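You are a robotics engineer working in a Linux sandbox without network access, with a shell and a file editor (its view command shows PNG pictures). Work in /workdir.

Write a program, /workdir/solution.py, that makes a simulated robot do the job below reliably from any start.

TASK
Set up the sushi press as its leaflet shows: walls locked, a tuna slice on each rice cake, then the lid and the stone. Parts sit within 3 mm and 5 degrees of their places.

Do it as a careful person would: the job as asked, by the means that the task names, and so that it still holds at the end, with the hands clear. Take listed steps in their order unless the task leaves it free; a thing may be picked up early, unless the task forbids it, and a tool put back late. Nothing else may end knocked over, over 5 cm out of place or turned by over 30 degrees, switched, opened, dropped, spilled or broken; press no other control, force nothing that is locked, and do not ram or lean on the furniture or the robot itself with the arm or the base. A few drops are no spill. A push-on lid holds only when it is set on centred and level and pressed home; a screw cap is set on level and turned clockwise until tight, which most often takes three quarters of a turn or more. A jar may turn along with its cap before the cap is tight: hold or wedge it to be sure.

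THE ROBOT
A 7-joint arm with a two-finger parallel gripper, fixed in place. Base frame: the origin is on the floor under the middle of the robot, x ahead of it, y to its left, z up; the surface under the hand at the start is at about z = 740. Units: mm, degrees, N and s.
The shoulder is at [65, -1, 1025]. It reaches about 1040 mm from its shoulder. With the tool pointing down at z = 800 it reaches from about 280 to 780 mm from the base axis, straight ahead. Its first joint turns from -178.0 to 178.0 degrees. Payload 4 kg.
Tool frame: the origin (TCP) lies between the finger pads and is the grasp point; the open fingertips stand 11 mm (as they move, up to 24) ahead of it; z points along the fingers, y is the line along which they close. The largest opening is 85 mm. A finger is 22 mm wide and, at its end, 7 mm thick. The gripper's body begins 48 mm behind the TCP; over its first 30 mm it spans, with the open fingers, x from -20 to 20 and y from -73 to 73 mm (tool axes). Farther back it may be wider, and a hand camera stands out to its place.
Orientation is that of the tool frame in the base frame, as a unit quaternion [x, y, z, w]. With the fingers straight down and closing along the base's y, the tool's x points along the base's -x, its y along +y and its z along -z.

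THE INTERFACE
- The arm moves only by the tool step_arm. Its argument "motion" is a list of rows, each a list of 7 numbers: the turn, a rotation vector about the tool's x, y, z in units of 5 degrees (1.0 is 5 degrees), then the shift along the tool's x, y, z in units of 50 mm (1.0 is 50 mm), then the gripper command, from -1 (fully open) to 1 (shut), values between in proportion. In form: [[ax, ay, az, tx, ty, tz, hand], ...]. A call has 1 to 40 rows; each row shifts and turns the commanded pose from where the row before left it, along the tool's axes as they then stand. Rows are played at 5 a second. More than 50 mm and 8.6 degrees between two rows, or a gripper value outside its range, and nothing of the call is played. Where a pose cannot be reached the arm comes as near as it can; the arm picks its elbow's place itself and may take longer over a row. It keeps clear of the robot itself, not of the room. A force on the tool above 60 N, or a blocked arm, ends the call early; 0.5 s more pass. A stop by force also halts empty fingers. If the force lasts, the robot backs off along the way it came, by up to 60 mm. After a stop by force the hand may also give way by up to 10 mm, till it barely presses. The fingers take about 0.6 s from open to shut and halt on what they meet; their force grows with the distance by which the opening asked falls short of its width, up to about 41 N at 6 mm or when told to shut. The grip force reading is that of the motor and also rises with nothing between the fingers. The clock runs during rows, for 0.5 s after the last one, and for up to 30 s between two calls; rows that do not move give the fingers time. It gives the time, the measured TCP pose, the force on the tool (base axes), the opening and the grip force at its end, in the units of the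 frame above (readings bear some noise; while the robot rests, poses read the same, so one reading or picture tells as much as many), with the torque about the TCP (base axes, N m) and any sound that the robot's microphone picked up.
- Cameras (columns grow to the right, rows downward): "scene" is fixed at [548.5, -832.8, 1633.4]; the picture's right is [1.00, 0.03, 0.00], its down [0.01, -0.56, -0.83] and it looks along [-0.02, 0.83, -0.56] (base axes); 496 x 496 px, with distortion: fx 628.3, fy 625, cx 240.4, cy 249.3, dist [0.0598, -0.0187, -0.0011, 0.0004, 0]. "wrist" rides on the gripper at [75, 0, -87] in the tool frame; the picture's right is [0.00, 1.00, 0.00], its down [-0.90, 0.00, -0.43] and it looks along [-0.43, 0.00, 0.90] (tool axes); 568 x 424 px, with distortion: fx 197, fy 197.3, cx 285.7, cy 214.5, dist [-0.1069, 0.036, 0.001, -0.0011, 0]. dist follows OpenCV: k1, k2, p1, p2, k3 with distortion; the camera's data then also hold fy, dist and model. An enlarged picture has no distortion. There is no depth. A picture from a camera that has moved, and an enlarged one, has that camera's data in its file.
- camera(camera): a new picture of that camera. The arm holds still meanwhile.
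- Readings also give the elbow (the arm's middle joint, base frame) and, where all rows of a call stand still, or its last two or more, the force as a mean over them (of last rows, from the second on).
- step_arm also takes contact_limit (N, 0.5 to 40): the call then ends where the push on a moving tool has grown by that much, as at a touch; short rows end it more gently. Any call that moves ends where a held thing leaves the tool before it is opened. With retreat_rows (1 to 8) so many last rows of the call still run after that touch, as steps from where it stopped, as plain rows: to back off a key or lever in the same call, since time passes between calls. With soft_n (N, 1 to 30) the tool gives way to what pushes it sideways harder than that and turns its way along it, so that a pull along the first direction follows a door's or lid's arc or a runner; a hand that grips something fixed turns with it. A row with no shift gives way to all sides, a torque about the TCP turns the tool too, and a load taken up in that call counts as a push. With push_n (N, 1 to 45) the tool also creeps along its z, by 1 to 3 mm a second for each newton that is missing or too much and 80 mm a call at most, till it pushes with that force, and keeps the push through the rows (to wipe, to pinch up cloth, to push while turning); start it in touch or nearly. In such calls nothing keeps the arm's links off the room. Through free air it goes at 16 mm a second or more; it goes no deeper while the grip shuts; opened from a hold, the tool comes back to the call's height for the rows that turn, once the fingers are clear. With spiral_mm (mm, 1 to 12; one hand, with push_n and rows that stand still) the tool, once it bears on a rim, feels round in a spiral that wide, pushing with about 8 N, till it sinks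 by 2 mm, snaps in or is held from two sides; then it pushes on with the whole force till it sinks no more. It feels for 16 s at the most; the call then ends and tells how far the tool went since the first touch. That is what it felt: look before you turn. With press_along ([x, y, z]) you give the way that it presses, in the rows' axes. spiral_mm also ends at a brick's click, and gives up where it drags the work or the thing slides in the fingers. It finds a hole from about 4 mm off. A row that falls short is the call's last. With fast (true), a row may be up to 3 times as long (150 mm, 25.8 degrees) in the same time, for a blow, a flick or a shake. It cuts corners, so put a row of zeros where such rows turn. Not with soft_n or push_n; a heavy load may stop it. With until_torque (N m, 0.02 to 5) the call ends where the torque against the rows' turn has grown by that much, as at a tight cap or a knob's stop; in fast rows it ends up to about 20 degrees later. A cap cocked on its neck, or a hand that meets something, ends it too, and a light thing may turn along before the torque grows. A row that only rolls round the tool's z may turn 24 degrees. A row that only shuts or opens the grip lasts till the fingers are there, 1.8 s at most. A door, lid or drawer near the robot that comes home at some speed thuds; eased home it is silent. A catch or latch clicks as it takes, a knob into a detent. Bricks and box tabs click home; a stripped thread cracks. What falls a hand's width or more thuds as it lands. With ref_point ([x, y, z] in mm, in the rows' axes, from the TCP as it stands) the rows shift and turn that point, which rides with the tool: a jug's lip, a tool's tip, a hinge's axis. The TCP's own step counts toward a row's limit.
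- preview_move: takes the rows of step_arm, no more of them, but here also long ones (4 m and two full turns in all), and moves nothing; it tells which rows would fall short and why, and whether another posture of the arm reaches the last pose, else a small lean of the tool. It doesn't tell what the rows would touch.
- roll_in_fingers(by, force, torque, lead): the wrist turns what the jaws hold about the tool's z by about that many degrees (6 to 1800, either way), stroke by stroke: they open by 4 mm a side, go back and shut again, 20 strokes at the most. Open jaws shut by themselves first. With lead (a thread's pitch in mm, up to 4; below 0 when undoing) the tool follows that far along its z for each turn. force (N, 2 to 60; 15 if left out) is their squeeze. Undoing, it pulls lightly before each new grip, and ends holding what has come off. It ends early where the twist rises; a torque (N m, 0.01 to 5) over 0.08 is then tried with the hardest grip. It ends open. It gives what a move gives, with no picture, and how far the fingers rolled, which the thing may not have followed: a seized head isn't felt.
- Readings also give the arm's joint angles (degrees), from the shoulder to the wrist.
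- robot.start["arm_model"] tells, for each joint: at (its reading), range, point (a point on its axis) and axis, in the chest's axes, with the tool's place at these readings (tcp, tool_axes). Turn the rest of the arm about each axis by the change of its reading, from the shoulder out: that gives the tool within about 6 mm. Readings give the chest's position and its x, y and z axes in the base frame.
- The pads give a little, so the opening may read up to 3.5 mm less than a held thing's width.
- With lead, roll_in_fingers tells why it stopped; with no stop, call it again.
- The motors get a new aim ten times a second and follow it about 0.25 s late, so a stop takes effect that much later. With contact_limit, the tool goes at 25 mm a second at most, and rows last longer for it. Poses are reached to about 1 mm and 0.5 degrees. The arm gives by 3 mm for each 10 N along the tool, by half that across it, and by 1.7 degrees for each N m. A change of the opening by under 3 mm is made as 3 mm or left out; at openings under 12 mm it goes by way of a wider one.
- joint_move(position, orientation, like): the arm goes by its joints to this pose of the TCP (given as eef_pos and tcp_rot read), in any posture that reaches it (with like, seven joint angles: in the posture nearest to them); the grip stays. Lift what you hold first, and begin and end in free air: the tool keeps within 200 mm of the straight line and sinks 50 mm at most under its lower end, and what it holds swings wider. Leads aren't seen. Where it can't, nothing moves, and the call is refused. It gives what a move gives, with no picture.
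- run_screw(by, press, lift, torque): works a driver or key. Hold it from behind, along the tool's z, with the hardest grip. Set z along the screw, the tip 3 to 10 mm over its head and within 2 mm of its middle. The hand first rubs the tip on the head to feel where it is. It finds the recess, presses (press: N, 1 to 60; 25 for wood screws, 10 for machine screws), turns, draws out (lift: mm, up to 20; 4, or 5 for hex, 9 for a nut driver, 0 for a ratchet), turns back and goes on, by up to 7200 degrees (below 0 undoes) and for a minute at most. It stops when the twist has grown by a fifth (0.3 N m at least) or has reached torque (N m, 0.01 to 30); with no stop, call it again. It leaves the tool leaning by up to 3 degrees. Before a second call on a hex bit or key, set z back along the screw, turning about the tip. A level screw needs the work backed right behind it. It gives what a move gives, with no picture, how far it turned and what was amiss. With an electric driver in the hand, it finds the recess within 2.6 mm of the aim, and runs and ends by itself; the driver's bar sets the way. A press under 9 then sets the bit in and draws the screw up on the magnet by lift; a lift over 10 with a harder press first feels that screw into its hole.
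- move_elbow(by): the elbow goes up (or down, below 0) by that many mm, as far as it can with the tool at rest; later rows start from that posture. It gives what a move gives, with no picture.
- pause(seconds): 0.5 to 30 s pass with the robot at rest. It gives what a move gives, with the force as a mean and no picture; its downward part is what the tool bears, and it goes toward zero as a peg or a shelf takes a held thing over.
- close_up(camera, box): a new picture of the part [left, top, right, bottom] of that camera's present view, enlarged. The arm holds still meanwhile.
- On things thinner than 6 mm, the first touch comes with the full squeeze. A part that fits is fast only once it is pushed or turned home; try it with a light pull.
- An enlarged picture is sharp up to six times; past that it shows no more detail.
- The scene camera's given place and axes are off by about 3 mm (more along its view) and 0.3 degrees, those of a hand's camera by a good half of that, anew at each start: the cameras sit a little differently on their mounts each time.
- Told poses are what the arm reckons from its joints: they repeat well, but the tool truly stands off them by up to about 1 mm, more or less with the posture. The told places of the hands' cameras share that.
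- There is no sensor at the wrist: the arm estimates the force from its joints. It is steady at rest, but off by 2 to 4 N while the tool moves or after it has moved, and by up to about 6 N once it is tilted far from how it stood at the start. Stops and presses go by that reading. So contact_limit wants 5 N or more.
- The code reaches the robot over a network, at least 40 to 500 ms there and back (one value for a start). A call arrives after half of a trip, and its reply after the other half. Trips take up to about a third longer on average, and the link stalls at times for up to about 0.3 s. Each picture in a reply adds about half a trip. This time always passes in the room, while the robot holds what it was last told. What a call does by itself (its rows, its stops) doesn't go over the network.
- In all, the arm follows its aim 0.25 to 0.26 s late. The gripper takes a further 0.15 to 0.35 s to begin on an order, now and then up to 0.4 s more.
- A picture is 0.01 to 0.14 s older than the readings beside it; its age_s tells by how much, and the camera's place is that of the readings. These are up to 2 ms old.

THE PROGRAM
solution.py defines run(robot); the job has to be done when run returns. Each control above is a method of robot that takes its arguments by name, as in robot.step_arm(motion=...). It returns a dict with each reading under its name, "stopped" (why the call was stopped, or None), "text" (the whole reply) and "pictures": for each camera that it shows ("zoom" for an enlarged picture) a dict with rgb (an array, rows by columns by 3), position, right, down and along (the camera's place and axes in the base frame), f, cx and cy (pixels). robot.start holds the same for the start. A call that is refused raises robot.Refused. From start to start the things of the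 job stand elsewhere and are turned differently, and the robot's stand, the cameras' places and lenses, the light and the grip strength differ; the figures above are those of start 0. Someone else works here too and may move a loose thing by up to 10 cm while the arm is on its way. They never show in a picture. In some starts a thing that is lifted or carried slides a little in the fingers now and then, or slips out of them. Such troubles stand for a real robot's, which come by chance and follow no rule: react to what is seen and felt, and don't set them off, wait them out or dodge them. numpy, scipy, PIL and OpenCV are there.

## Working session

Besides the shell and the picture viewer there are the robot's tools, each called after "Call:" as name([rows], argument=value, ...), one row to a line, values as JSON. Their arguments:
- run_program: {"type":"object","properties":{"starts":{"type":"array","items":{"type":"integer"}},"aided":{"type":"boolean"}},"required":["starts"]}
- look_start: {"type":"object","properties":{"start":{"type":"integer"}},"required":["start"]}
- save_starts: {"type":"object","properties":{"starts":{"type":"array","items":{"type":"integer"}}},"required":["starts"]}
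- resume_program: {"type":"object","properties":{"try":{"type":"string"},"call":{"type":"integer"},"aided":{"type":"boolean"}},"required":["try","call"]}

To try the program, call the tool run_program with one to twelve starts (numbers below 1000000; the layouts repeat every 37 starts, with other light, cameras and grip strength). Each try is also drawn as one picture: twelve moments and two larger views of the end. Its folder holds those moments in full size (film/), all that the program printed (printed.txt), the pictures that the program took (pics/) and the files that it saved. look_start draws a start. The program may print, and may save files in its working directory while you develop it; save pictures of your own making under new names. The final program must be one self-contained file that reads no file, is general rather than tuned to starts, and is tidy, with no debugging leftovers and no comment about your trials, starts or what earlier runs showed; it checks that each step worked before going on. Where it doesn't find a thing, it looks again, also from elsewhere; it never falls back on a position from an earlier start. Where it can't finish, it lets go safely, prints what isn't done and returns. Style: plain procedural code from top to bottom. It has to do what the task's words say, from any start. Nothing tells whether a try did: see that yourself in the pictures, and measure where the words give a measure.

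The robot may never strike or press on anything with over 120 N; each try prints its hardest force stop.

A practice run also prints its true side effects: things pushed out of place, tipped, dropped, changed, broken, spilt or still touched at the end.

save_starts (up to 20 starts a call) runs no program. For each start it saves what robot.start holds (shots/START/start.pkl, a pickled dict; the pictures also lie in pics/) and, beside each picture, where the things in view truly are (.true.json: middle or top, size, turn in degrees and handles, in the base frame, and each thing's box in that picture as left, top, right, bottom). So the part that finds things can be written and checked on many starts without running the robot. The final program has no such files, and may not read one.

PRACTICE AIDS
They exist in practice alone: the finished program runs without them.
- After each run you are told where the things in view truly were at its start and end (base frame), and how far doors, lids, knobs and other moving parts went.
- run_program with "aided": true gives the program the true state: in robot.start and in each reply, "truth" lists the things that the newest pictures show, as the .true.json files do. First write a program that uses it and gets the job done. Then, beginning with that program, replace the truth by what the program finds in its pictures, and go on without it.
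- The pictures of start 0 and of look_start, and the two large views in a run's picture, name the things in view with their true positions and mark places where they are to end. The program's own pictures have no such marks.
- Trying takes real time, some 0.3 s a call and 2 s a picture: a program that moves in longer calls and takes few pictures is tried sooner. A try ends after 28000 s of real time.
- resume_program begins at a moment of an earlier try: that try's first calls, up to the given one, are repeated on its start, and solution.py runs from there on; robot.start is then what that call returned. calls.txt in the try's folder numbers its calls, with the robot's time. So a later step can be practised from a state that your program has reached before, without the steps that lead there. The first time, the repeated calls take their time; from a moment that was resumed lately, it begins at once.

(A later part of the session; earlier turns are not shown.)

```bash
cd /workdir && ls && wc -l src/*.py && cat src/a_head.py src/b_shapes.py
```

```text
__pycache__
backup_v1.py
backup_v2.py
build.sh
core.py
dev.py
ed.py
exp1.py
exp2.py
exp3.py
harness.py
lg.sh
mont.py
pics
runs
sheet.py
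shots
showlog.py
sm.py
solution.py
solution_chaos.py
solution_harness.py
src
start0
t1.py
t10.py
t2.py
t3.py
t4.py
t5.py
t6.py
t7.py
t8.py
t9.py
tab.py
tools.py
   71 src/a_head.py
   83 src/b_shapes.py
  193 src/c_fit.py
  225 src/d_find.py
  188 src/e_arm.py
  254 src/f_plan.py
  430 src/g_work.py
 1444 total
"""Sets up the sushi press: long walls, short walls, rice, tuna, lid, stone.

The parts are found and measured by fitting their shapes to pictures of the hand's camera.
A pose is a 4 x 4 matrix in the base frame; lengths are in mm and angles in degrees.
"""
import functools
import itertools
import re

import cv2
import numpy as np
from scipy.spatial import ConvexHull
from scipy.spatial.transform import Rotation

TABLE = 740.0
EX, EY, EZ = np.eye(3)


# ---------------------------------------------------------------- poses

def turn(axis, angle):
    """Rotation matrix of a turn about a unit axis."""
    return Rotation.from_rotvec(np.radians(angle) * np.asarray(axis, float)).as_matrix()


def pose(place=(0, 0, 0), axes=np.eye(3)):
    matrix = np.eye(4)
    matrix[:3, :3], matrix[:3, 3] = axes, place
    return matrix


def inverse(matrix):
    return pose(-matrix[:3, :3].T @ matrix[:3, 3], matrix[:3, :3].T)


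def apply(matrix, points):
    return np.asarray(points, float) @ matrix[:3, :3].T + matrix[:3, 3]


def shifted(matrix, by):
    return pose(matrix[:3, 3] + by, matrix[:3, :3])


def unit(vectors):
    return vectors / (np.linalg.norm(vectors, axis=-1, keepdims=True) + 1e-12)


def turn_between(start, end):
    """Rotation vector, in base axes, that takes one pose's axes to the other's."""
    return np.degrees(Rotation.from_matrix(end[:3, :3] @ start[:3, :3].T).as_rotvec())


def nudged(matrix, change):
    """The pose turned about its origin by change[:3] and shifted by change[3:], axes kept square."""
    axes = Rotation.from_rotvec(np.radians(change[:3])).as_matrix() @ matrix[:3, :3]
    return pose(matrix[:3, 3] + change[3:], 1.5 * axes - 0.5 * axes @ axes.T @ axes)


def levelled(place):
    """The pose with the axis that is nearest to the vertical turned right into it."""
    axis = place[:3, abs(place[2, :3]).argmax()]
    return nudged(place, np.r_[np.degrees(np.arcsin(np.cross(axis, EZ) * np.sign(axis[2]))), 0, 0, 0])


def heading(vector):
    return np.degrees(np.arctan2(vector[1], vector[0]))


def wrapped(angle):
    return (angle + 180) % 360 - 180


# ---------------------------------------------------------------- shapes

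def mirrored(x, y, z):
    """A box, given by its three spans, together with its mirror images in x and y."""
    spans = {(tuple(sorted(sx * v for v in x)), tuple(sorted(sy * v for v in y)), z)
             for sx in (1, -1) for sy in (1, -1)}
    return [np.array(span, float).T for span in sorted(spans)]


def within(boxes, points, margin=0.0):
    """Which points lie in one of the boxes, each given by its low and high corner."""
    points = points[..., None, :]
    return ((points > boxes[:, 0] - margin) & (points < boxes[:, 1] + margin)).all(-1).any(-1)


def spread(low, high, step, inset):
    count = max(1, int(round((high - low - 2 * inset) / step)))
    return low + inset + (np.arange(count) + 0.5) * (high - low - 2 * inset) / count


def shape(boxes, radius, colour):
    """A solid made of boxes, with points along its outer edges and on its faces."""
    boxes = np.array(boxes)
    edges, faces = [], []
    for box, k in itertools.product(boxes, range(3)):
        i, j = (k + 1) % 3, (k + 2) % 3
        ek, ei, ej = np.eye(3)[[k, i, j]]
        for si, sj, t in itertools.product((0, 1), (0, 1), spread(*box[:, k], 4, radius)):
            point = ek * t + ei * box[si, i] + ej * box[sj, j]
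            a, b = ei * (2 * si - 1), ej * (2 * sj - 1)
            if not within(boxes, point + 0.3 * np.array([a + b, a - b, b - a])).any():
                edges.append((point, ek, a, b))
        for side, u, v in itertools.product((0, 1), spread(*box[:, i], 8, 1),
                                            spread(*box[:, j], 8, 1)):
            point, normal = ek * box[side, k] + ei * u + ej * v, ek * (2 * side - 1)
            if not within(boxes, point + 0.3 * normal):
                faces.append((point, normal))
    return {"boxes": boxes, "half": boxes[:, 1].max(0), "radius": radius, "colour": colour,
            "edges": np.array(edges), "faces": np.array(faces)}


SHAPES = {
    "base": shape(mirrored((-110, 110), (-60, 60), (-12, 4))
                  + mirrored((-74.4, 74.4), (-25.4, 25.4), (4, 12))
                  + mirrored((-74.4, 74.4), (38.6, 47.4), (4, 12)), 1.0, "wood"),
    "long wall": shape(mirrored((-102, 102), (-6, 6), (-24, 0))
                       + mirrored((-74.4, 74.4), (-6, 6), (0, 24))
                       + mirrored((87.6, 102), (-6, 6), (0, 24)), 0.6, "wood"),
    "short wall": shape(mirrored((-50, 50), (-6, 6), (0, 24))
                        + mirrored((-25.4, 25.4), (-6, 6), (-24, 0))
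                        + mirrored((38.6, 50), (-6, 6), (-24, 0)), 0.6, "wood"),
    "lid": shape(mirrored((-74, 74), (-25, 25), (-17, -1))
                 + mirrored((40, 56), (-20, 20), (-1, 17)), 1.0, "wood"),
    "stone": shape(mirrored((-37, 37), (-23, 23), (-22.5, 22.5)), 4.0, "grey"),
    "rice cake": shape(mirrored((-23.5, 23.5), (-23.5, 23.5), (-10, 10)), 3.6, "rice"),
    "tuna slice": shape(mirrored((-23, 23), (-23, 23), (-5.5, 5.5)), 0.0, "tuna"),
}
# A slice is measured by the red field on its top.
SHAPES["tuna slice"]["edges"] = np.array([
    edge for edge in shape(mirrored((-19.5, 19.5), (-19.5, 19.5), (5, 5.5)), 0, "")["edges"]
    if edge[0, 2] == 5.5])


def corners(boxes):
    return np.vstack([list(itertools.product(*box.T)) for box in boxes])


def fingertip(width):
    """How far the fingertips stand ahead of the TCP at this opening."""
    return np.sqrt(57.5 ** 2 - (width / 2 - 5.7) ** 2) - 33.0


def hand_boxes(width):
    """The fingers, their links and the gripper's body, in the tool frame."""
    tip, gap = fingertip(width), width / 2
    return np.array(mirrored((-11, 11), (gap, gap + 8), (tip - 7, tip))
                    + mirrored((-11, 11), (gap, gap + 14), (tip - 37, tip - 7))
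                    + mirrored((-19.5, 19.5), (gap - 1, gap + 31), (tip - 52, tip - 37))
                    + mirrored((-20, 20), (min(gap, 8), max(gap + 31, 66)), (-80, tip - 52))
                    + mirrored((-20, 20), (-38, 38), (-80, -55))
                    + mirrored((-38, 38), (-45, 45), (-150, -80)))
```

```bash
cd /workdir && cat src/g_work.py
```

```text
# ---------------------------------------------------------------- looking

STEPS = [(kind, pose(place, turn(EZ, yaw))) for kind, yaw, places in [
    ("long wall", 0, [(0, 32, 28), (0, -32, 28)]),
    ("short wall", 90, [(81, 0, 28), (-81, 0, 28)]),
    ("rice cake", 0, [(0, 0, 22), (49.7, 0, 22), (-49.7, 0, 22)]),
    ("tuna slice", 0, [(0, 0, 37.5), (49.7, 0, 37.5), (-49.7, 0, 37.5)]),
    ("lid", 0, [(0, 0, 60)]),
    ("stone", 0, [(0, 0, 81.5)])] for place in places]  # the leaflet's steps, in the base's frame


def look_from(centre, side, out, height, twist=0, points=None):
    """A picture from above a spot beside the centre and farther out than it."""
    bearing, distance = to_polar(pose(centre))[:2]
    travel(from_polar([bearing + np.degrees(side / max(distance, 350)),
                       np.clip(distance + out, 280, 690), height, 0, 0, twist]))
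    return snap(points)


def loose_parts():
    return [part for part in WORK["parts"] if "step" not in part and part["kind"] != "base"
            and part is not WORK["held"]]


def on_table(base):
    """A copy of the base, set level and at the height that it must have."""
    place = levelled(base["pose"])
    return dict(base, pose=shifted(place, (TABLE + 12 - place[2, 3]) * EZ))


def places_for(step):
    kind, place = STEPS[step]
    return [WORK["base"]["pose"] @ place @ pose(axes=turn(EZ, yaw))
            for yaw in range(0, 360, 90 if kind in FOOD else 180)]


def in_place(part, step, slack=1.0):
    """Whether a part, as measured, is where this step wants it."""
    goals = places_for(step)
    return (part["kind"] == STEPS[step][0]
            and np.linalg.norm(part["pose"][:3, 3] - goals[0][:3, 3]) < 2.7 * slack
            and min(np.linalg.norm(turn_between(part["pose"], goal)) for goal in goals) < 4.5 * slack)


def open_steps():
    return sorted(set(range(len(STEPS))) - {part.get("step") for part in WORK["parts"]})


def missing():
    wanted = ["base"] + [kind for kind, _ in STEPS]
    for part in WORK["parts"]:
        wanted.remove(part["kind"])
    return wanted


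def check_placed(views):
    """Takes for loose again what was put in place, is uncovered, and now shows elsewhere."""
    for part in [part for part in WORK["parts"] if "step" in part]:
        faces, others, trial = SHAPES[part["kind"]]["faces"], all_but(part), dict(part)
        top = apply(part["pose"], faces[faces[:, 1, 2] > 0.5, 0] + 0.4 * EZ)
        if np.mean([in_sight(view, part, others, top) for view in views]) > 0.4:
            fit(trial, views, others, (4, 3, 2, 1.2, 1), [2, 2, 5, 5, 5, 2])
            rating = support(trial, views, others)
            if rating < 0.4 or (rating > 0.75 and not in_place(trial, part["step"], 1.15)):
                print("The", part["kind"], "has left its place")
                part["doubted"] = part.pop("step")


def take_stock(views, grid, feet, fallen=False):
    """Forgets the loose parts that aren't where they were, and searches for all that are missing."""
    likely = [(part["kind"], part["pose"]) for part in WORK["parts"] if "doubted" in part]
    WORK["parts"] = [part for part in WORK["parts"] if "doubted" not in part]
    for part in loose_parts():
        if sum(in_picture(view, project(view, part["pose"][:3, 3])[0], 40) for view in views) >= 2:
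            trial, others = dict(part), all_but(part)
            fit(trial, views, others, (3, 2, 1.5), [3] * 6)
            if support(trial, views, others) < SEEN:
                WORK["parts"] = others
    if WORK["base"]:
        likely += [(STEPS[step][0], places_for(step)[0]) for step in open_steps()[:1]]
        likely += [(kind, WORK["base"]["pose"] @ pose((x, 0, foot + SHAPES[kind]["half"][2])))
                   for kind in FOOD for foot in (12, 32) for x in range(-50, 51, 10)]
    WORK["parts"] += search(views, grid, missing(), WORK["parts"], feet, likely, fallen)
    if WORK["parts"]:
        hull = ConvexHull(np.vstack([WORK["extent"]] + [cloud(part)[:, :2] for part in WORK["parts"]]))
        WORK.update(extent=hull.points[hull.vertices], fence=hull.equations)


def survey(centre, twist=0, span=370):
    """Looks over the table to both sides of a spot, finds parts, and maps where it is bare."""
    sides, distance = np.linspace(-span, span, 6), to_polar(pose(centre))[1]
    views = [look_from(centre, side * distance / max(distance, 500), reach - distance, TABLE + 260,
                       twist) for reach, way in ((400, -1), (610, 1)) for side in sides[::way]]
    learn_tint(views)
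    grid = gather(views, centre, span + 170, TABLE + 72)
    take_stock(views, grid, (TABLE + 1, TABLE + 7))
    bare = cv2.GaussianBlur(grid["table"][0], (0, 0), 0.8) > 0.45
    spots = grid["corner"][:2] + CELL * np.mgrid[:len(bare), :len(bare)][::-1].transpose(1, 2, 0)
    WORK.update(spots=spots, bare=bare, covered=spots[::2, ::2][~bare[::2, ::2]])
    return views


def look_near(centre):
    """Looks anew at all around a spot."""
    top = max(cloud(part)[:, 2].max() for part in WORK["parts"])
    views = [look_from(centre, side, out, max(TABLE + 230, top + 50))
             for side, out in ((-100, -110), (100, -110), (100, 20), (-100, 20))]
    grid = gather(views, centre, 240, TABLE + 120)
    base = WORK["base"]
    if np.linalg.norm(base["pose"][:3, 3] - centre) < 200 and not measure_press(views):
        for found in search(views, grid, ["base"], [], [TABLE]):
            move_press(found["pose"] @ pose(axes=turn(EZ, 180 * (
                found["pose"][:3, 0] @ base["pose"][:3, 0] < 0))))
    feet = TABLE + np.array([1, 7, 16, 24, 34, 44, 54, 64])
    take_stock(views, grid, feet, True)
    check_placed(views)
    if any("doubted" in part for part in WORK["parts"]):
        take_stock(views, grid, feet, True)


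def look_again(centre):
    """Looks round a spot and then, while a part is missing, at the press and all over the table."""
    look_near(centre)
    if missing():
        look_near(WORK["base"]["pose"][:3, 3])
    for twist, span in ((0, 370), (50, 480)):
        if missing():
            survey(WORK["base"]["pose"][:3, 3], twist, span)


def move_press(place):
    """Notes a new pose of the base, which takes along what has been put on it."""
    for part in WORK["parts"]:
        if "step" in part:
            part["pose"] = place @ inverse(WORK["base"]["pose"]) @ part["pose"]
    WORK["base"]["pose"] = place


def measure_press(views):
    """Fits the base to new views. Gives whether it is still about where it was."""
    base, others = on_table(WORK["base"]), all_but(WORK["base"])
    fit(base, views, others, (5, 3, 1.5, 1, 0.8), [0.1, 0.1, 3, 5, 5, 0.5])
    if support(base, views, others) < SEEN:
        return False
    move_press(base["pose"])
    return True


def find_things():
    """Surveys the table where the first pictures hint at the base. Gives the survey's views."""
    robot = ARM["robot"]
    pictures = robot.start["pictures"]
    for swing in (25, -50, -25, 0):
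        hints = []
        for view in (make_view(pictures["scene"]),
                     make_view(pictures["wrist"], tool_pose(), ARM["readings"]["gripper_width"])):
            learn_tint([view])
            hints += search([view], gather([view], SHOULDER + 300 * EX, 750, TABLE + 28),
                            ["base"], [], [TABLE])
        if hints:
            centre = max(hints, key=lambda hint: hint["support"] * hint["score"])["pose"][:3, 3]
            views = survey(centre)
            for base in [part for part in WORK["parts"] if part["kind"] == "base"]:
                WORK["base"] = base
                if np.linalg.norm(base["pose"][:3, 3] - centre) > 100 or missing():
                    views += survey(base["pose"][:3, 3], 30)
                return views
        travel(from_polar([to_polar(tool_pose())[0] + swing, 450, TABLE + 330, 0, 0, 0]))
        pictures = {name: robot.camera(camera=name)["pictures"][name] for name in ("scene", "wrist")}
    raise GiveUp("the base isn't to be seen")


def calibrate(earlier):
    """Finds how the hand's camera sits by looking at the base from all round."""
    base = WORK["base"]
    for _ in range(3):
        views = [look_from(base["pose"][:3, 3], 0, 0, TABLE + height, twist, cloud(base))
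                 for height, twist in [(260, 0), (260, 110), (140, 110), (140, 0), (140, -110),
                                       (260, -110)]]
        trial, others = on_table(base), all_but(base)
        fit(trial, views, others, (5, 4, 3, 2, 1.5, 1.2, 1, 1), [0.2, 0.2, 5, 9, 9, 0.1], True)
        if min(support(trial, [view], others) for view in views) > SEEN:
            base["pose"] = trial["pose"]
            for part in others:
                fit(part, earlier, WORK["parts"])
            return
        MOUNT[:] = 0
        look_near(base["pose"][:3, 3])
    raise GiveUp("the base can't be measured")


def inspect(part):
    """Measures a part from two sides. Gives whether it is there."""
    centre, axes = part["pose"][:3, 3], part["pose"][:3, :3]
    across = axes[:, 1] if abs(axes[2, 1]) < 0.7 else axes[:, 2]
    out, side = (turn(EZ, -heading(centre - SHOULDER)) @ unit(across * [1, 1, 0]))[:2] * 85
    if side * wrapped(heading(tool_pose()[:3, 3] - SHOULDER) - heading(centre - SHOULDER)) < 0:
        out, side = -out, -side
    height = max(TABLE + 190, cloud(part)[:, 2].max() + 70)
    views = [look_from(centre, way * side, way * out - 45, height, 0, cloud(part)) for way in (1, -1)]
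    others, trials = all_but(part), []
    for flip, roll in itertools.product((0, 180) if "wood" in SHAPES[part["kind"]]["colour"] else (0,),
                                        (None, 0, -6, 6)):
        place = part["pose"] @ pose(axes=turn(EX, flip + (roll or 0)))
        trial = {"kind": part["kind"], "pose": levelled(place) if roll is None else place}
        turns = 0.1 + 9 * abs(trial["pose"][2, :3]) if roll is None else [15] * 3
        fit(trial, views, others, (4, 3, 2, 1.2, 1), [*turns, 15, 15, 15])
        likely = 0.03 * trial["pose"][2, 2] + (roll is None) * (0.1 if part["kind"] in FOOD else 0.03)
        trials.append((support(trial, views, others) + likely, trial["pose"]))
    part["pose"] = max(trials, key=lambda trial: trial[0])[1]
    return support(part, views, others) > SEEN


# ---------------------------------------------------------------- handling

SINKS = {"long wall": 8, "short wall": 48, "rice cake": 40, "tuna slice": 20, "lid": 9,
         "stone": 18}  # how deep each part goes in between others
# How far the fingers go into soft food, stage by stage: a few newtons, too little for a dent.
SQUEEZE = {"rice cake": (-1.6, 2.6), "tuna slice": (1.45,)}


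def close_on(kind, width, more):
    """Grips a part: wood and stone firmly, food lightly, by so much more than at the first try."""
    if kind not in FOOD:
        if abs(set_opening(0) + 1 - width) > 3.2:
            raise Setback("the fingers didn't close on the " + kind)
        return
    for _ in range(4):
        for depth in SQUEEZE[kind]:
            set_opening(width - depth - more)
        forces = [ARM["readings"]["finger_force"]]
        for _ in range(3):
            ARM["readings"] = ARM["robot"].pause(seconds=0.5)
            forces.append(ARM["readings"]["finger_force"])
        if np.mean(forces[1:]) < 0.6:
            more += 0.7
        elif max(forces) < 7 and -2.8 < ARM["readings"]["gripper_width"] - ARM["opening"] < 1.15:
            return
        set_opening(width + 8)
    raise Setback("the fingers didn't close on the " + kind)


def pick(part, move, more):
    """Takes hold of a part, after a last look from just above it."""
    back = pose(-45 * EZ)
    ARM["opening"] = move["opening"]
    travel(part["pose"] @ move["grip"] @ back)
    view = snap(cloud(part))
    level = abs(part["pose"][2, :3])
    fit(part, [view], WORK["parts"], (3, 2, 1.2, 1), [*(0.3 + 3 * level), *(4 - 3.5 * level)])
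    if support(part, [view], WORK["parts"]) < SEEN:
        raise Setback("the " + part["kind"] + " isn't where it was")
    tool = part["pose"] @ move["grip"]
    settle(tool @ back, 0.7)
    if feel_to(tool, 6) > 2.5:
        follow(straight(tool_pose(), tool @ back, 15))
        raise Setback("the fingers met something beside the " + part["kind"])
    close_on(part["kind"], move["width"], more)
    missed = inverse(tool) @ tool_pose()
    part["grip"], part["from"] = move["grip"] @ pose(missed[:3, 3] * [1, 0, 1]), part["pose"]
    WORK["held"] = part
    follow(straight(tool_pose(), shifted(tool_pose(), 16 * EZ), 8))


def measure_grip(view):
    """Fits the held part to a view, as it may have slid. Gives whether it is borne out."""
    part, others, trials = WORK["held"], all_but(WORK["held"]), []
    closing = abs(part["grip"][:3, 1])
    squash = closing * (1 - view["width"] / 2 / (closing @ SHAPES[part["kind"]]["half"]))
    turns = [3.5] * 3 if part["kind"] in FOOD else 0.5 + 3 * closing
    for swing in (0, -8, 8, -18, 18):
        for slide in (0, 4, 8, 12):
            slid = pose(slide * EZ, turn(EY, swing)) @ inverse(part["grip"])
            trial = {"kind": part["kind"], "pose": view["tool"] @ slid,
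                     "squash": squash * (part["kind"] in FOOD)}
            fit(trial, [view], others, (4, 2.5, 1.5, 1, 0.8), [*turns, *(3 - 2.5 * closing)])
            trials.append((support(trial, [view], others) - 0.1 * bool(swing) - 0.004 * slide,
                           trial["pose"]))
        score, place = max(trials, key=lambda trial: trial[0])
        if score > 0.8:
            break
    if score > SEEN:
        part.update(pose=place, grip=inverse(place) @ view["tool"])
    return score > SEEN


def let_go(opening):
    set_opening(opening)
    WORK["held"] = None
    follow(straight(tool_pose(), tool_pose() @ pose(-50 * EZ), 13))


def put(move):
    """Takes the held part to the move's goal, aiming by a picture from just above it."""
    part, base = WORK["held"], WORK["base"]
    kind, in_press, local = part["kind"], move["in_press"], inverse(base["pose"]) @ move["goal"]
    entry = max(0, SINKS[kind] - move["lift"]) if in_press else 0
    rise, last = (entry + 15) * EZ, np.inf
    for _ in range(4):
        goal = base["pose"] @ local if in_press else move["goal"]
        above = shifted(goal, rise) @ part["grip"]
        if np.linalg.norm(above[:2, 3] - tool_pose()[:2, 3]) > 8:
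            travel(above)
        settle(above, 1.5)
        part["pose"] = tool_pose() @ inverse(part["grip"])
        view = snap(np.vstack([cloud(part), cloud(base)]) if in_press else cloud(part))
        if not measure_grip(view):
            raise Setback("the " + kind + " doesn't show in the fingers")
        if in_press and not measure_press([view]):
            look_near(base["pose"][:3, 3])
            continue
        goal = base["pose"] @ local if in_press else move["goal"]
        tool = goal @ part["grip"]
        change = inverse(above) @ shifted(tool, rise)
        if np.linalg.norm(change[:3, 3]) > 4 or np.linalg.norm(turn_between(above, tool)) > 2.5:
            continue
        gently = kind in FOOD or (in_press and "wall" not in kind)
        settle(shifted(tool, (entry + (4 if gently else 8)) * EZ))
        depth = -1.6 if gently else 14
        short = feel_to(shifted(tool, -depth * EZ), 6 if gently else 7) - max(depth, 0)
        # A wall's height in the fingers is hard to see: two like touches are taken for the floor.
        if short < 2 + gently or (short < 14 and not gently and (abs(short - last) < 2 or not in_press)):
            part["pose"] = shifted(goal, -move["lift"] * EZ)
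            let_go(move["release"])
            return
        last = short
    raise Setback("the " + kind + " doesn't go into its place")


def set_aside(lost=False):
    """Lays the held part on the bare table as it hangs; only opens if it has been lost."""
    part = WORK["held"]
    part["pose"] = tool_pose() @ inverse(part["grip"])
    if ARM["readings"]["gripper_width"] > 5 and (measure_grip(snap(cloud(part))) or not lost):
        places = next(spare_places(part, all_round([levelled(part["pose"])[:3, :3]])), [part["from"]])
        tool = min((place @ part["grip"] for place in places),
                   key=lambda tool: (posture_cost(tool), abs(to_polar(tool)[5])))
        travel(shifted(tool, 25 * EZ))
        feel_to(shifted(tool, (1 if part["kind"] in FOOD else -5) * EZ), 6)
        part["pose"] = tool_pose() @ inverse(part["grip"])
    let_go(ARM["readings"]["gripper_width"] + 14)


def sits_right(part, step):
    """Looks whether a part has come to its place in the press."""
    views = []
    for shift in (0, 1):
        if shift:
            views.append(look_from(part["pose"][:3, 3], 0, -40, TABLE + 200, 0, cloud(WORK["base"])))
        else:
            views.append(snap(np.vstack([cloud(WORK["base"]), cloud(part)])))
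        if measure_press(views):
            fit(part, views, WORK["parts"], (3, 2, 1.2, 1), [2, 2, 4, 4, 4, 2])
            if support(part, views, WORK["parts"]) > SEEN and in_place(part, step):
                return True
    return False


def astray():
    """The loose parts that lie on the press or in it."""
    back = inverse(WORK["base"]["pose"])
    return [part for part in loose_parts()
            if (abs(apply(back, cloud(part))[:, :2]) < [104, 52]).all(1).any()]


def next_part(step):
    """The topmost part that is astray on the press, or else the handiest one for this step."""
    kind, goal = STEPS[step][0], places_for(step)[0][:3, 3]
    if all(part["kind"] != kind for part in loose_parts()):
        look_again(goal)
    loose = [part for part in loose_parts() if part["kind"] == kind]
    if not loose:
        raise GiveUp("no loose " + kind + " is to be seen")
    if astray():
        return max(astray(), key=lambda part: part["pose"][2, 3])
    return min(loose, key=lambda part: np.linalg.norm(part["pose"][:3, 3] - goal)
               - 200 * max(part["pose"][2, 2], 2 * abs(part["pose"][2, 0])))


def do_step():
    """Brings the next part to its place in the press, by as many moves and tries as that takes."""
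    more, stuck = 0, 0
    for _ in range(16):
        step = open_steps()[0]
        part = next_part(step)
        try:
            if not inspect(part):
                raise Setback("the " + part["kind"] + " isn't where it was")
            for other in open_steps():
                if in_place(part, other):
                    part["step"] = other
                    return
            clear = part["kind"] == STEPS[step][0] and len(astray()) < 2
            move = plan(part, places_for(step) if clear else [])
            if not move:
                stuck += 1
                raise (Setback if stuck < 3 else GiveUp)("there is no way to take the " + part["kind"])
            pick(part, move, more)
            put(move)
            if move["in_press"]:
                if not sits_right(part, step):
                    raise Setback("the " + part["kind"] + " doesn't sit right")
                part["step"] = step
                return
        except Setback as reason:
            print("Trying again:", reason)
            if WORK["held"]:
                set_aside(lost="left the tool" in str(reason))
                more = min(more + 0.4, 2)
            part["doubted"] = True
            look_again(part["pose"][:3, 3])
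    raise GiveUp("the " + STEPS[step][0] + " can't be brought to its place")


def run(robot):
    ARM.update(robot=robot, readings=robot.start, opening=85.0)
    try:
        calibrate(find_things())
        for _ in range(2 * len(STEPS)):
            if open_steps():
                do_step()
    except (GiveUp, Setback, robot.Refused) as reason:
        print("Stopped:", reason)
    if open_steps():
        print("Not done:", ", ".join(STEPS[step][0] for step in open_steps()))
    if WORK["held"]:
        set_aside()
    here = to_polar(tool_pose())
    travel(from_polar([here[0], 420, TABLE + 260, 0, 0, 0]))
```

```bash
cd /workdir && cat src/c_fit.py src/d_find.py
```

```text
# ---------------------------------------------------------------- fitting shapes to pictures

MOUNT = np.zeros(6)  # how the hand's camera sits off its told place, in its own axes
TINT = {}  # the table's colour as each camera sees it


def told_camera(picture):
    axes = np.array([picture[name] for name in ("right", "down", "along")]).T
    return pose(picture["position"], Rotation.from_matrix(axes).as_matrix())


def make_view(picture, tool=None, width=None):
    """A picture without distortion, with its camera's data and the hand's state."""
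    rgb, f, cx, cy = picture["rgb"], picture["f"], picture["cx"], picture["cy"]
    if "dist" in picture:
        lens = np.array([[f, 0, cx], [0, picture["fy"], cy], [0, 0, 1]])
        plain = np.array([[f, 0, cx], [0, f, cy], [0, 0, 1]])
        rgb = cv2.undistort(rgb, lens, np.array(picture["dist"], float), None, plain)
    return {"rgb": cv2.GaussianBlur(rgb.astype(np.float32), (0, 0), 0.8), "f": f,
            "centre": np.array([cx, cy]), "told": told_camera(picture), "tool": tool, "width": width}


def camera_of(view):
    return view["told"] if view["tool"] is None else view["told"] @ nudged(np.eye(4), MOUNT)


def project(view, points):
    """Pixels of points, and the points in the camera's frame."""
    local = apply(inverse(camera_of(view)), points)
    return view["centre"] + view["f"] * local[..., :2] / np.maximum(local[..., 2:], 1), local


def in_picture(view, pixels, border=2):
    size = np.array(view["rgb"].shape[1::-1])
    return ((pixels > border) & (pixels < size - 1 - border)).all(-1)


def sample(image, pixels):
    """Values of an image at a two-dimensional array of pixels."""
    return cv2.remap(image, pixels.astype(np.float32), None, cv2.INTER_LINEAR,
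                     borderMode=cv2.BORDER_REPLICATE)


def ramp(value, zero, one):
    return np.clip((value - zero) / (one - zero), 0, 1)


def log_colour(rgb):
    """Redness, yellowness and lightness, as logarithms."""
    return np.log(rgb + 4) @ np.array([[1, 0, 1 / 3], [-1, 1, 1 / 3], [0, -1, 1 / 3]], np.float32)


def learn_tint(views):
    """Takes the commonest grey in one camera's views as the colour of the table."""
    pixels = np.vstack([log_colour(view["rgb"][::4, ::4]).reshape(-1, 3) for view in views])
    greys = pixels[(np.hypot(*pixels[:, :2].T) < 0.22) & (pixels[:, 2] > np.log(50))]
    tint = np.median(greys, 0)
    for _ in range(4):
        tint = np.median(greys[np.argsort(np.hypot(*(greys - tint)[:, :2].T))[:len(greys) // 3]], 0)
    TINT[views[0]["tool"] is None] = tint


def colour_match(view, rgb, colour, in_light=False):
    """How well pixels go with a colour, from 0 to 1. Lightness counts only for things in_light."""
    red, yellow, light = np.moveaxis(log_colour(rgb) - TINT[view["tool"] is None], -1, 0)
    if colour == "wood":
        return ramp(yellow, 0.08, 0.14) * ramp(red - 0.75 * yellow, 0.08, 0) * ramp(red, -0.12, -0.05)
    if colour == "tuna":
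        glare = ramp(light, 0.2, 0.35) * ramp(yellow, 0.1, 0.05) * (not in_light)
        return np.maximum(ramp(red - 1.5 * abs(yellow), 0.05, 0.2), glare)
    if colour == "rice":
        pale = ramp(abs(red - 0.04), 0.2, 0.12) * ramp(abs(yellow - 0.04), 0.24, 0.14)
        creamy = 0.7 * ramp(yellow, 0.02, 0.05) * ramp(red, 0.01, 0.03) * ramp(light, -0.9, -0.5)
        bright = np.maximum(ramp(light, 0.1, 0.25), creamy)
        return pale * bright * ramp(yellow, 0.17, 0.11) if in_light else pale
    plain = ramp(np.hypot(red, yellow), 0.11, 0.06)
    if colour == "table":
        return plain * ramp(light, -0.9, -0.6)
    return plain * ramp(light, 0.1, -0.1) if in_light else ramp(np.hypot(red, yellow), 0.2, 0.1)


def shaded(boxes, place, eye, points, margin=0.0):
    """Which points are hidden from the eye by a solid that stands at this place."""
    back = inverse(place)
    eye = apply(back, eye)
    rays = (apply(back, points) - eye)[:, None, :] + 1e-9
    low, high = (boxes[:, 0] - margin - eye) / rays, (boxes[:, 1] + margin - eye) / rays
    enter, leave = np.minimum(low, high).max(-1), np.maximum(low, high).min(-1)
    return ((enter < leave) & (enter < 1) & (leave > 0)).any(-1)


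def in_sight(view, part, others, points):
    """Which points on a part show in the picture."""
    eye = camera_of(view)[:3, 3]
    seen = in_picture(view, project(view, points)[0], 4)
    seen &= ~shaded(SHAPES[part["kind"]]["boxes"], part["pose"], eye, points)
    for other in others:
        if other is not part and seen.any():
            seen[seen] = ~shaded(SHAPES[other["kind"]]["boxes"], other["pose"], eye, points[seen])
    if view["tool"] is not None:
        seen &= ~shaded(hand_boxes(view["width"]), view["tool"], eye, points, 0.5)
    return seen


def edges_in(view, part, others):
    """The part's edge points in sight: places, directions, worth and indices.

    In the picture, the part lies to the right of each direction.
    """
    model, place = SHAPES[part["kind"]], part["pose"]
    points = apply(place, model["edges"][:, 0])
    along, a, b = (model["edges"][:, k] @ place[:3, :3].T for k in (1, 2, 3))
    to_eye = unit(camera_of(view)[:3, 3] - points)
    facing = np.sort([(to_eye * a).sum(1), (to_eye * b).sum(1)], axis=0)
    outline = facing[0] < 0.0
    weight = np.where(outline, np.where(facing[1] > 0.1, 1.0, 0.3), 0.3 * (facing[0] > 0.1))
    seen = (facing[1] > 0) & (weight > 0) & in_sight(view, part, others, points + 0.4 * (a + b))
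    outward = unit(np.cross(along, to_eye))
    side = np.sign((outward * (a + b)).sum(1, keepdims=True))
    outward, along = side * outward, -side * along
    outward[~outline] = unit(a + b)[~outline]
    points = points + model["radius"] * (outward - a - b)
    points -= (model["edges"][:, 0] * part.get("squash", 0)) @ place[:3, :3].T
    return points[seen], along[seen], weight[seen], np.nonzero(seen)[0]


def match_edges(view, points, along, colour, reach):
    """Looks across each edge for the best step in the picture, up to reach (mm) away.

    Gives the distance to it, its strength, and the direction in which the edge point has to
    go to close that distance, all at the point's depth.
    """
    pixels, local = project(view, points)
    tangent = unit(project(view, points + 0.1 * along)[0] - pixels)
    normal = tangent[:, ::-1] * [1, -1]
    scale = local[:, 2] / view["f"]
    count = int(np.clip(reach / np.median(scale), 2.5, 40) * 2)
    steps = np.arange(-count - 2, count + 3) / 2
    line = pixels[:, None] + steps[None, :, None] * normal[:, None]
    profile = sum(sample(view["rgb"], line + k * tangent[:, None]) for k in (-1.5, 0, 1.5)) / 3
    slope = profile[:, 2:] - profile[:, :-2]
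    bright = slope.mean(-1)
    strength = np.sqrt(bright ** 2 + 3 * ((slope - bright[..., None]) ** 2).sum(-1))
    strength /= profile.mean((1, 2))[:, None] + 20
    before, here, after = strength[:, :-2], strength[:, 1:-1], strength[:, 2:]
    inside = sample(view["rgb"], line[:, 2:-2] - 2.5 * normal[:, None])
    sure = 0.25 + 0.75 * colour_match(view, inside, colour)
    worth = here * sure * (here >= before) * (here >= after)
    worth *= np.exp(-(2.4 * steps[2:-2] / count) ** 2)
    best = (np.arange(len(points)), worth.argmax(1))
    bend = np.minimum(before[best] - 2 * here[best] + after[best], -1e-9)
    found = steps[2:-2][best[1]] + np.clip((before[best] - after[best]) / bend / 4, -0.25, 0.25)
    pull = np.c_[normal, -(normal * local[:, :2]).sum(1) / local[:, 2]]
    return found * scale, (here * sure)[best] * (worth[best] > 0), pull, local


def fit(part, views, others=(), reaches=(6, 4, 2.5, 1.5, 1.2), stiff=None, calibrate=False):
    """Moves a part's pose, and on request the camera's mount, onto the edges in the views.

    stiff tells how far the pose may be off its present one, as spreads of the three turns
    and three shifts in the part's own axes.
    """
    first, colour = part["pose"], SHAPES[part["kind"]]["colour"]
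    prior = np.kron(np.eye(2), first[:3, :3].T) / np.array(stiff or [15] * 3 + [15] * 3)[:, None]
    mount_prior = np.diag(1 / np.array([0.2] * 3 + [2.0] * 3)) * (1 if calibrate else 1e4)
    mount_goal = np.zeros(6) if calibrate else MOUNT.copy()
    for reach in reaches:
        rows, gaps, weights = [], [], []
        for view in views:
            points, along, weight, _ = edges_in(view, part, others)
            if len(points) < 4:
                continue
            gap, strength, pull, local = match_edges(view, points, along, colour, reach)
            way = pull @ camera_of(view)[:3, :3].T
            lever = np.radians(np.cross(points - part["pose"][:3, 3], way))
            rows.append(np.c_[lever, way, -np.radians(np.cross(local, pull)), -pull])
            gaps.append(gap)
            weights.append(0.1 * np.clip(strength / 0.06, 0, 1) ** 2 * weight)
        if not rows:
            return
        rows, gaps, weights = np.vstack(rows), np.concatenate(gaps), np.concatenate(weights)
        held = np.block([[prior, np.zeros((6, 6))], [np.zeros((6, 6)), mount_prior]])
        home = np.r_[turn_between(part["pose"], first), first[:3, 3] - part["pose"][:3, 3],
                     mount_goal - MOUNT]
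        change = np.zeros(12)
        for spread_mm in reach * np.array([0.8, 0.5, 0.35, 0.35]):
            trust = weights / (1 + ((gaps - rows @ change) / spread_mm) ** 2) ** 2 / spread_mm
            change = np.linalg.solve((rows.T * trust) @ rows + held.T @ held,
                                     (rows.T * trust) @ gaps + held.T @ held @ home)
        part["pose"] = nudged(part["pose"], change[:6])
        MOUNT[:] += change[6:] * calibrate


# ---------------------------------------------------------------- finding things

CELL, LAYER = 2.5, 4.0  # spacing of the grid in which the evidence is gathered
COLOURS = ("wood", "grey", "rice", "tuna", "table")
SEEN = 0.58  # the support from which a part counts as being there
RESTS = {"+z": np.eye(3), "-z": turn(EX, 180), "+y": turn(EX, 90), "+x": turn(EY, -90),
         "-x": turn(EY, 90)}  # a part's axes, by the side that is up
LIES = {"base": ["+z"], "long wall": ["+z", "-z", "+y"], "short wall": ["+z", "-z", "+y", "+x"],
        "lid": ["+z", "-z", "+y"], "stone": ["+z", "+x"], "rice cake": ["+z", "+x"],
        "tuna slice": ["+z"]}


def slants(kind):
    """A part's axes for all the ways in which it may lean on something."""
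    step = min(22.5, 900 / SHAPES[kind]["half"][0])
    widest = 180 if SHAPES[kind]["colour"] == "wood" else 70
    return [turn(EY, pitch) @ turn(EX, roll) for pitch in (0, step, 2 * step)
            for roll in np.arange(-180, 180, 22.5) if abs(roll) <= widest and (pitch or roll > 0)]


def clear_of_hand(view):
    """A picture that is 1 where neither the hand nor the picture's rim is in the way."""
    rows, columns = view["rgb"].shape[:2]
    clear = np.zeros((rows, columns), np.float32)
    clear[4:-4, 4:-4] = 1
    if view["tool"] is not None:
        for low, high in hand_boxes(view["width"]):
            corners = apply(view["tool"], list(itertools.product(*zip(low - 2, high + 2))))
            pixels, local = project(view, corners)
            if local[:, 2].min() > 10:
                cv2.fillConvexPoly(clear, cv2.convexHull(pixels.astype(np.int32)), 0)
    return clear


def gather(views, centre, radius, top):
    """Edges and colours that the views show on level planes over a square of the table."""
    size, heights = int(2 * radius / CELL), np.arange(TABLE, top + LAYER, LAYER)
    corner = np.r_[centre[:2] - radius, TABLE]
    sums = np.zeros((len(heights), size, size, 3 + len(COLOURS)), np.float32)
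    for view in views:
        back = inverse(camera_of(view))
        lens = np.array([[view["f"], 0, view["centre"][0]], [0, view["f"], view["centre"][1]],
                         [0, 0, 1]]) @ back[:3]
        blur = 0.4 * CELL * view["f"] / (camera_of(view)[2, 3] - TABLE)
        smooth = cv2.GaussianBlur(view["rgb"], (0, 0), blur)
        tones = np.dstack([log_colour(smooth) * np.float32([1.5, 1.5, 1]), clear_of_hand(view)])
        colours = np.dstack([colour_match(view, smooth, name, True) for name in COLOURS])
        for layer, z in zip(sums, heights):
            plane = lens @ [[CELL, 0, corner[0]], [0, CELL, corner[1]], [0, 0, z], [0, 0, 1]]
            flags = cv2.INTER_LINEAR | cv2.WARP_INVERSE_MAP
            flat = cv2.warpPerspective(tones, plane, (size, size), flags=flags)
            depth = plane[2, 0] * np.arange(size) + plane[2, 1] * np.arange(size)[:, None]
            seen = (cv2.erode(flat[..., 3], None) > 0.99) & (depth + plane[2, 2] > 0)
            dx, dy = (cv2.Sobel(flat, -1, k, 1 - k)[seen][:, :3] / 4 for k in (1, 0))
            energy = (dx ** 2 + dy ** 2).sum(1) + 0.12 ** 2
            layer[seen] += np.c_[np.ones(len(dx)), (dy ** 2 - dx ** 2).sum(1) / energy,
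                                 -2 * (dx * dy).sum(1) / energy,
                                 cv2.warpPerspective(colours, plane, (size, size), flags=flags)[seen]]
    count = sums[..., 0] + 0.3
    maps = {name: sums[..., 3 + k] / count for k, name in enumerate(COLOURS)}
    return dict(maps, edges=(sums[..., 1] + 1j * sums[..., 2]) / count, corner=corner)


def cells_of(grid, points):
    """Flat indices of the grid's cells at these points."""
    index = np.rint((points - grid["corner"]) / [CELL, CELL, LAYER]).astype(int)
    return np.ravel_multi_index(np.moveaxis(index, -1, 0)[::-1], grid["edges"].shape, mode="clip")


def unexplained(grid, known):
    """A copy of the grid without the evidence that these parts account for."""
    free = np.ones(grid["edges"].size, bool)
    for part in known:
        for low, high in SHAPES[part["kind"]]["boxes"]:
            points = np.mgrid[tuple(slice(a - 1, b + 1.1, 1.5) for a, b in zip(low, high))]
            points = apply(part["pose"], points.reshape(3, -1).T)
            free[cells_of(grid, points)] = False
    free = free.reshape(grid["edges"].shape)
    return dict({name: grid[name] * free for name in ("edges", *COLOURS)}, corner=grid["corner"])


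def template(kind, rest):
    """What shows from above of a part that lies this way: edge points, their ways, face points."""
    edges, faces = SHAPES[kind]["edges"] @ rest.T, SHAPES[kind]["faces"] @ rest.T
    edges, faces = edges[edges[:, 2:, 2].max(1) > 0.5], faces[faces[:, 1, 2] > 0.5, 0]
    above = SHAPES[kind]["boxes"], pose(axes=rest), EZ * 1e4
    edges = edges[~shaded(*above, edges[:, 0] + 0.4 * (edges[:, 2] + edges[:, 3]))]
    faces = faces[~shaded(*above, faces + 0.4 * EZ)]
    edges, faces = edges[::1 + len(edges) // 140], faces[::1 + len(faces) // 50]
    return edges[:, 0], edges[:, 1, 0] + 1j * edges[:, 1, 1], faces


def likeness(grid, colour, edge_cells, ways, face_cells):
    edges = (grid["edges"].ravel().take(edge_cells, mode="clip") * np.conj(ways ** 2)).real.mean(-1)
    return edges * grid[colour].ravel().take(face_cells, mode="clip").mean(-1)


def guesses(grid, kind, rest, feet, count):
    """The best level poses for a part that lies this way, with its foot at one of these heights."""
    colour, (edges, ways, faces) = SHAPES[kind]["colour"], template(kind, rest)
    half = abs(rest) @ SHAPES[kind]["half"]
    spots = np.mgrid[:grid["edges"].shape[1]:2, :grid["edges"].shape[1]:2, :1].reshape(3, -1).T
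    middle = faces[np.hypot(*faces[:, :2].T).argmin(), 2] * EZ
    found = []
    for foot in feet:
        places = grid["corner"] + CELL * spots + EZ * (foot - TABLE + half[2])
        places = places[grid[colour].ravel()[cells_of(grid, places + middle)] > 0.3]
        if not len(places):
            continue
        origin = np.r_[grid["corner"][:2] + CELL * 60, places[0, 2]]
        starts = (cells_of(grid, places) - cells_of(grid, origin))[:, None]
        for yaw in np.arange(0, 180 if abs(rest[2, 2]) > 0.99 else 360, 300 / half[:2].max()):
            on_edges, on_faces = (cells_of(grid, apply(pose(origin, turn(EZ, yaw)), points))
                                  for points in (edges, faces))
            tinted = grid[colour].ravel().take(starts + on_faces[::5], mode="clip").mean(1)
            kept = np.nonzero(tinted > 0.3)[0]
            scores = likeness(grid, colour, starts[kept] + on_edges,
                              ways * np.exp(1j * np.radians(yaw)), starts[kept] + on_faces)
            found += [(scores[k], places[kept[k]], yaw) for k in np.argsort(-scores)[:12]]
    best = []
    for _, spot, yaw in sorted(found, key=lambda guess: -guess[0]):
        if all(np.hypot(*(spot - other)[:2]) > 18 or abs(wrapped(2 * (yaw - way))) > 50
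               for other, way in best):
            best.append((spot, yaw))
            if len(best) == count:
                break
    return [pose(spot, turn(EZ, yaw)) for spot, yaw in best]


def polished(grid, kind, rest, place):
    """A guess, improved by trying poses around it, tilted ones too. Gives score and pose."""
    edges, ways, faces = template(kind, rest)
    random, width = np.random.default_rng(0), np.array([6.0, 6, 3, 4, 4, 3])
    for _ in range(7):
        changes = random.normal(0, width, (200, 6))
        axes = Rotation.from_rotvec(np.radians(changes[:, :3])).as_matrix() @ place[:3, :3]
        cells = [cells_of(grid, points @ axes.transpose(0, 2, 1) + place[:3, 3]
                          + changes[:, None, 3:]) for points in (edges, faces)]
        scores = likeness(grid, SHAPES[kind]["colour"], cells[0],
                          ways * (axes[:, 0, :1] + 1j * axes[:, 1, :1]), cells[1])
        best = np.argsort(-scores)[:16]
        place, width = nudged(place, changes[best].mean(0)), 0.4 * width + 0.6 * changes[best].std(0)
    return scores[best].mean(), place @ pose(axes=rest)


def support(part, views, others):
    """How well the views bear a part out, from 0 to 1: by its outline and by its colour."""
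    model = SHAPES[part["kind"]]
    hits, tries, colour = np.zeros(3), np.zeros(3), []
    for view in views:
        points, along, weight, index = edges_in(view, part, others)
        if len(points) < 4:
            continue
        gap, strength, _, local = match_edges(view, points, along, model["colour"], 3)
        slack = 0.8 + 0.7 * local[:, 2] / view["f"]
        ways = model["edges"][index, 1]
        hits += (weight * ramp(strength, 0.01, 0.04) * ramp(abs(gap), 1.6 * slack, slack)) @ ways
        tries += weight @ ways
        normals = model["faces"][:, 1] @ part["pose"][:3, :3].T
        points = apply(part["pose"], model["faces"][:, 0]) + 0.4 * normals
        seen, on_top = in_sight(view, part, others, points), normals[:, 2] > 0.5
        points = points[seen & on_top if (seen & on_top).sum() > 3 else seen]
        if len(points):
            rgb = sample(view["rgb"], project(view, points)[0][None])[0]
            colour += list(colour_match(view, rgb, model["colour"]))
    share = np.sqrt(tries)
    outline = share @ (hits / (tries + 1)) / max(share.sum(), 1)
    return outline * ramp(np.sum(colour) / (len(colour) + 1), 0.1, 0.7)


def overlap(part, other):
    """Whether two parts would take up the same room."""
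    for a, b in ((part, other), (other, part)):
        points = apply(inverse(b["pose"]) @ a["pose"], SHAPES[a["kind"]]["faces"][:, 0]
                       - 4 * SHAPES[a["kind"]]["faces"][:, 1])
        if within(SHAPES[b["kind"]]["boxes"], points).mean() > 0.04:
            return True
    return False


def candidates(kind, poses, count, views, known):
    """So many of the best-scored poses, all different, fitted to the views and rated."""
    found, tried = [], []
    for score, place in sorted(poses, key=lambda guess: -guess[0]):
        part = {"kind": kind, "pose": place, "score": score}
        repeated = any(abs((inverse(place) @ other)[:3, 3]).max() < 5
                       and abs(place[:3, 0] @ other[:3, 0]) > 0.99
                       and place[2, :3] @ other[2, :3] > 0.99 for other in tried)
        if len(tried) < count and not repeated and not any(overlap(part, other) for other in known):
            tried.append(place)
            fit(part, views, known, (5, 3, 2, 1.5))
            found.append(dict(part, support=support(part, views, known)))
    return found


def best_of(found, wanted, known, least):
    """The best-supported parts of the wanted kinds that leave room for each other."""
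    chosen, wanted = [], list(wanted)
    for part in sorted(found, key=lambda part: -part["support"] - 0.03 * part["pose"][2, 2]):
        if (part["support"] > least and part["kind"] in wanted
                and not any(overlap(part, other) for other in known + chosen)):
            chosen.append(part)
            wanted.remove(part["kind"])
    return chosen


def search(views, grid, wanted, known, feet, likely=(), fallen=False):
    """The parts of the wanted kinds (one entry for each) that the views show beside the known.

    likely holds kinds and poses that are tried whatever the grid shows. Parts that may have
    fallen are looked for at all slants, unless they are plainly seen lying level.
    """
    found, grid = [], unexplained(grid, known)
    for kind in sorted(set(wanted)):
        count = wanted.count(kind)
        poses = [polished(grid, kind, RESTS[side], place) for side in LIES[kind]
                 for place in guesses(grid, kind, RESTS[side], feet, 6 + 3 * count)]
        hunches = [(1, place) for name, place in likely if name == kind]
        found += candidates(kind, poses + hunches, 6 + 4 * count + len(hunches), views, known)
        if fallen and len(best_of(found, [kind] * count, known, 0.85)) < count:
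            poses = [polished(grid, kind, rest, place) for rest in slants(kind)
                     for place in guesses(grid, kind, rest, feet, 3 + count)]
            found += candidates(kind, poses, 40, views, known)
    return best_of(found, wanted, known, SEEN)
```

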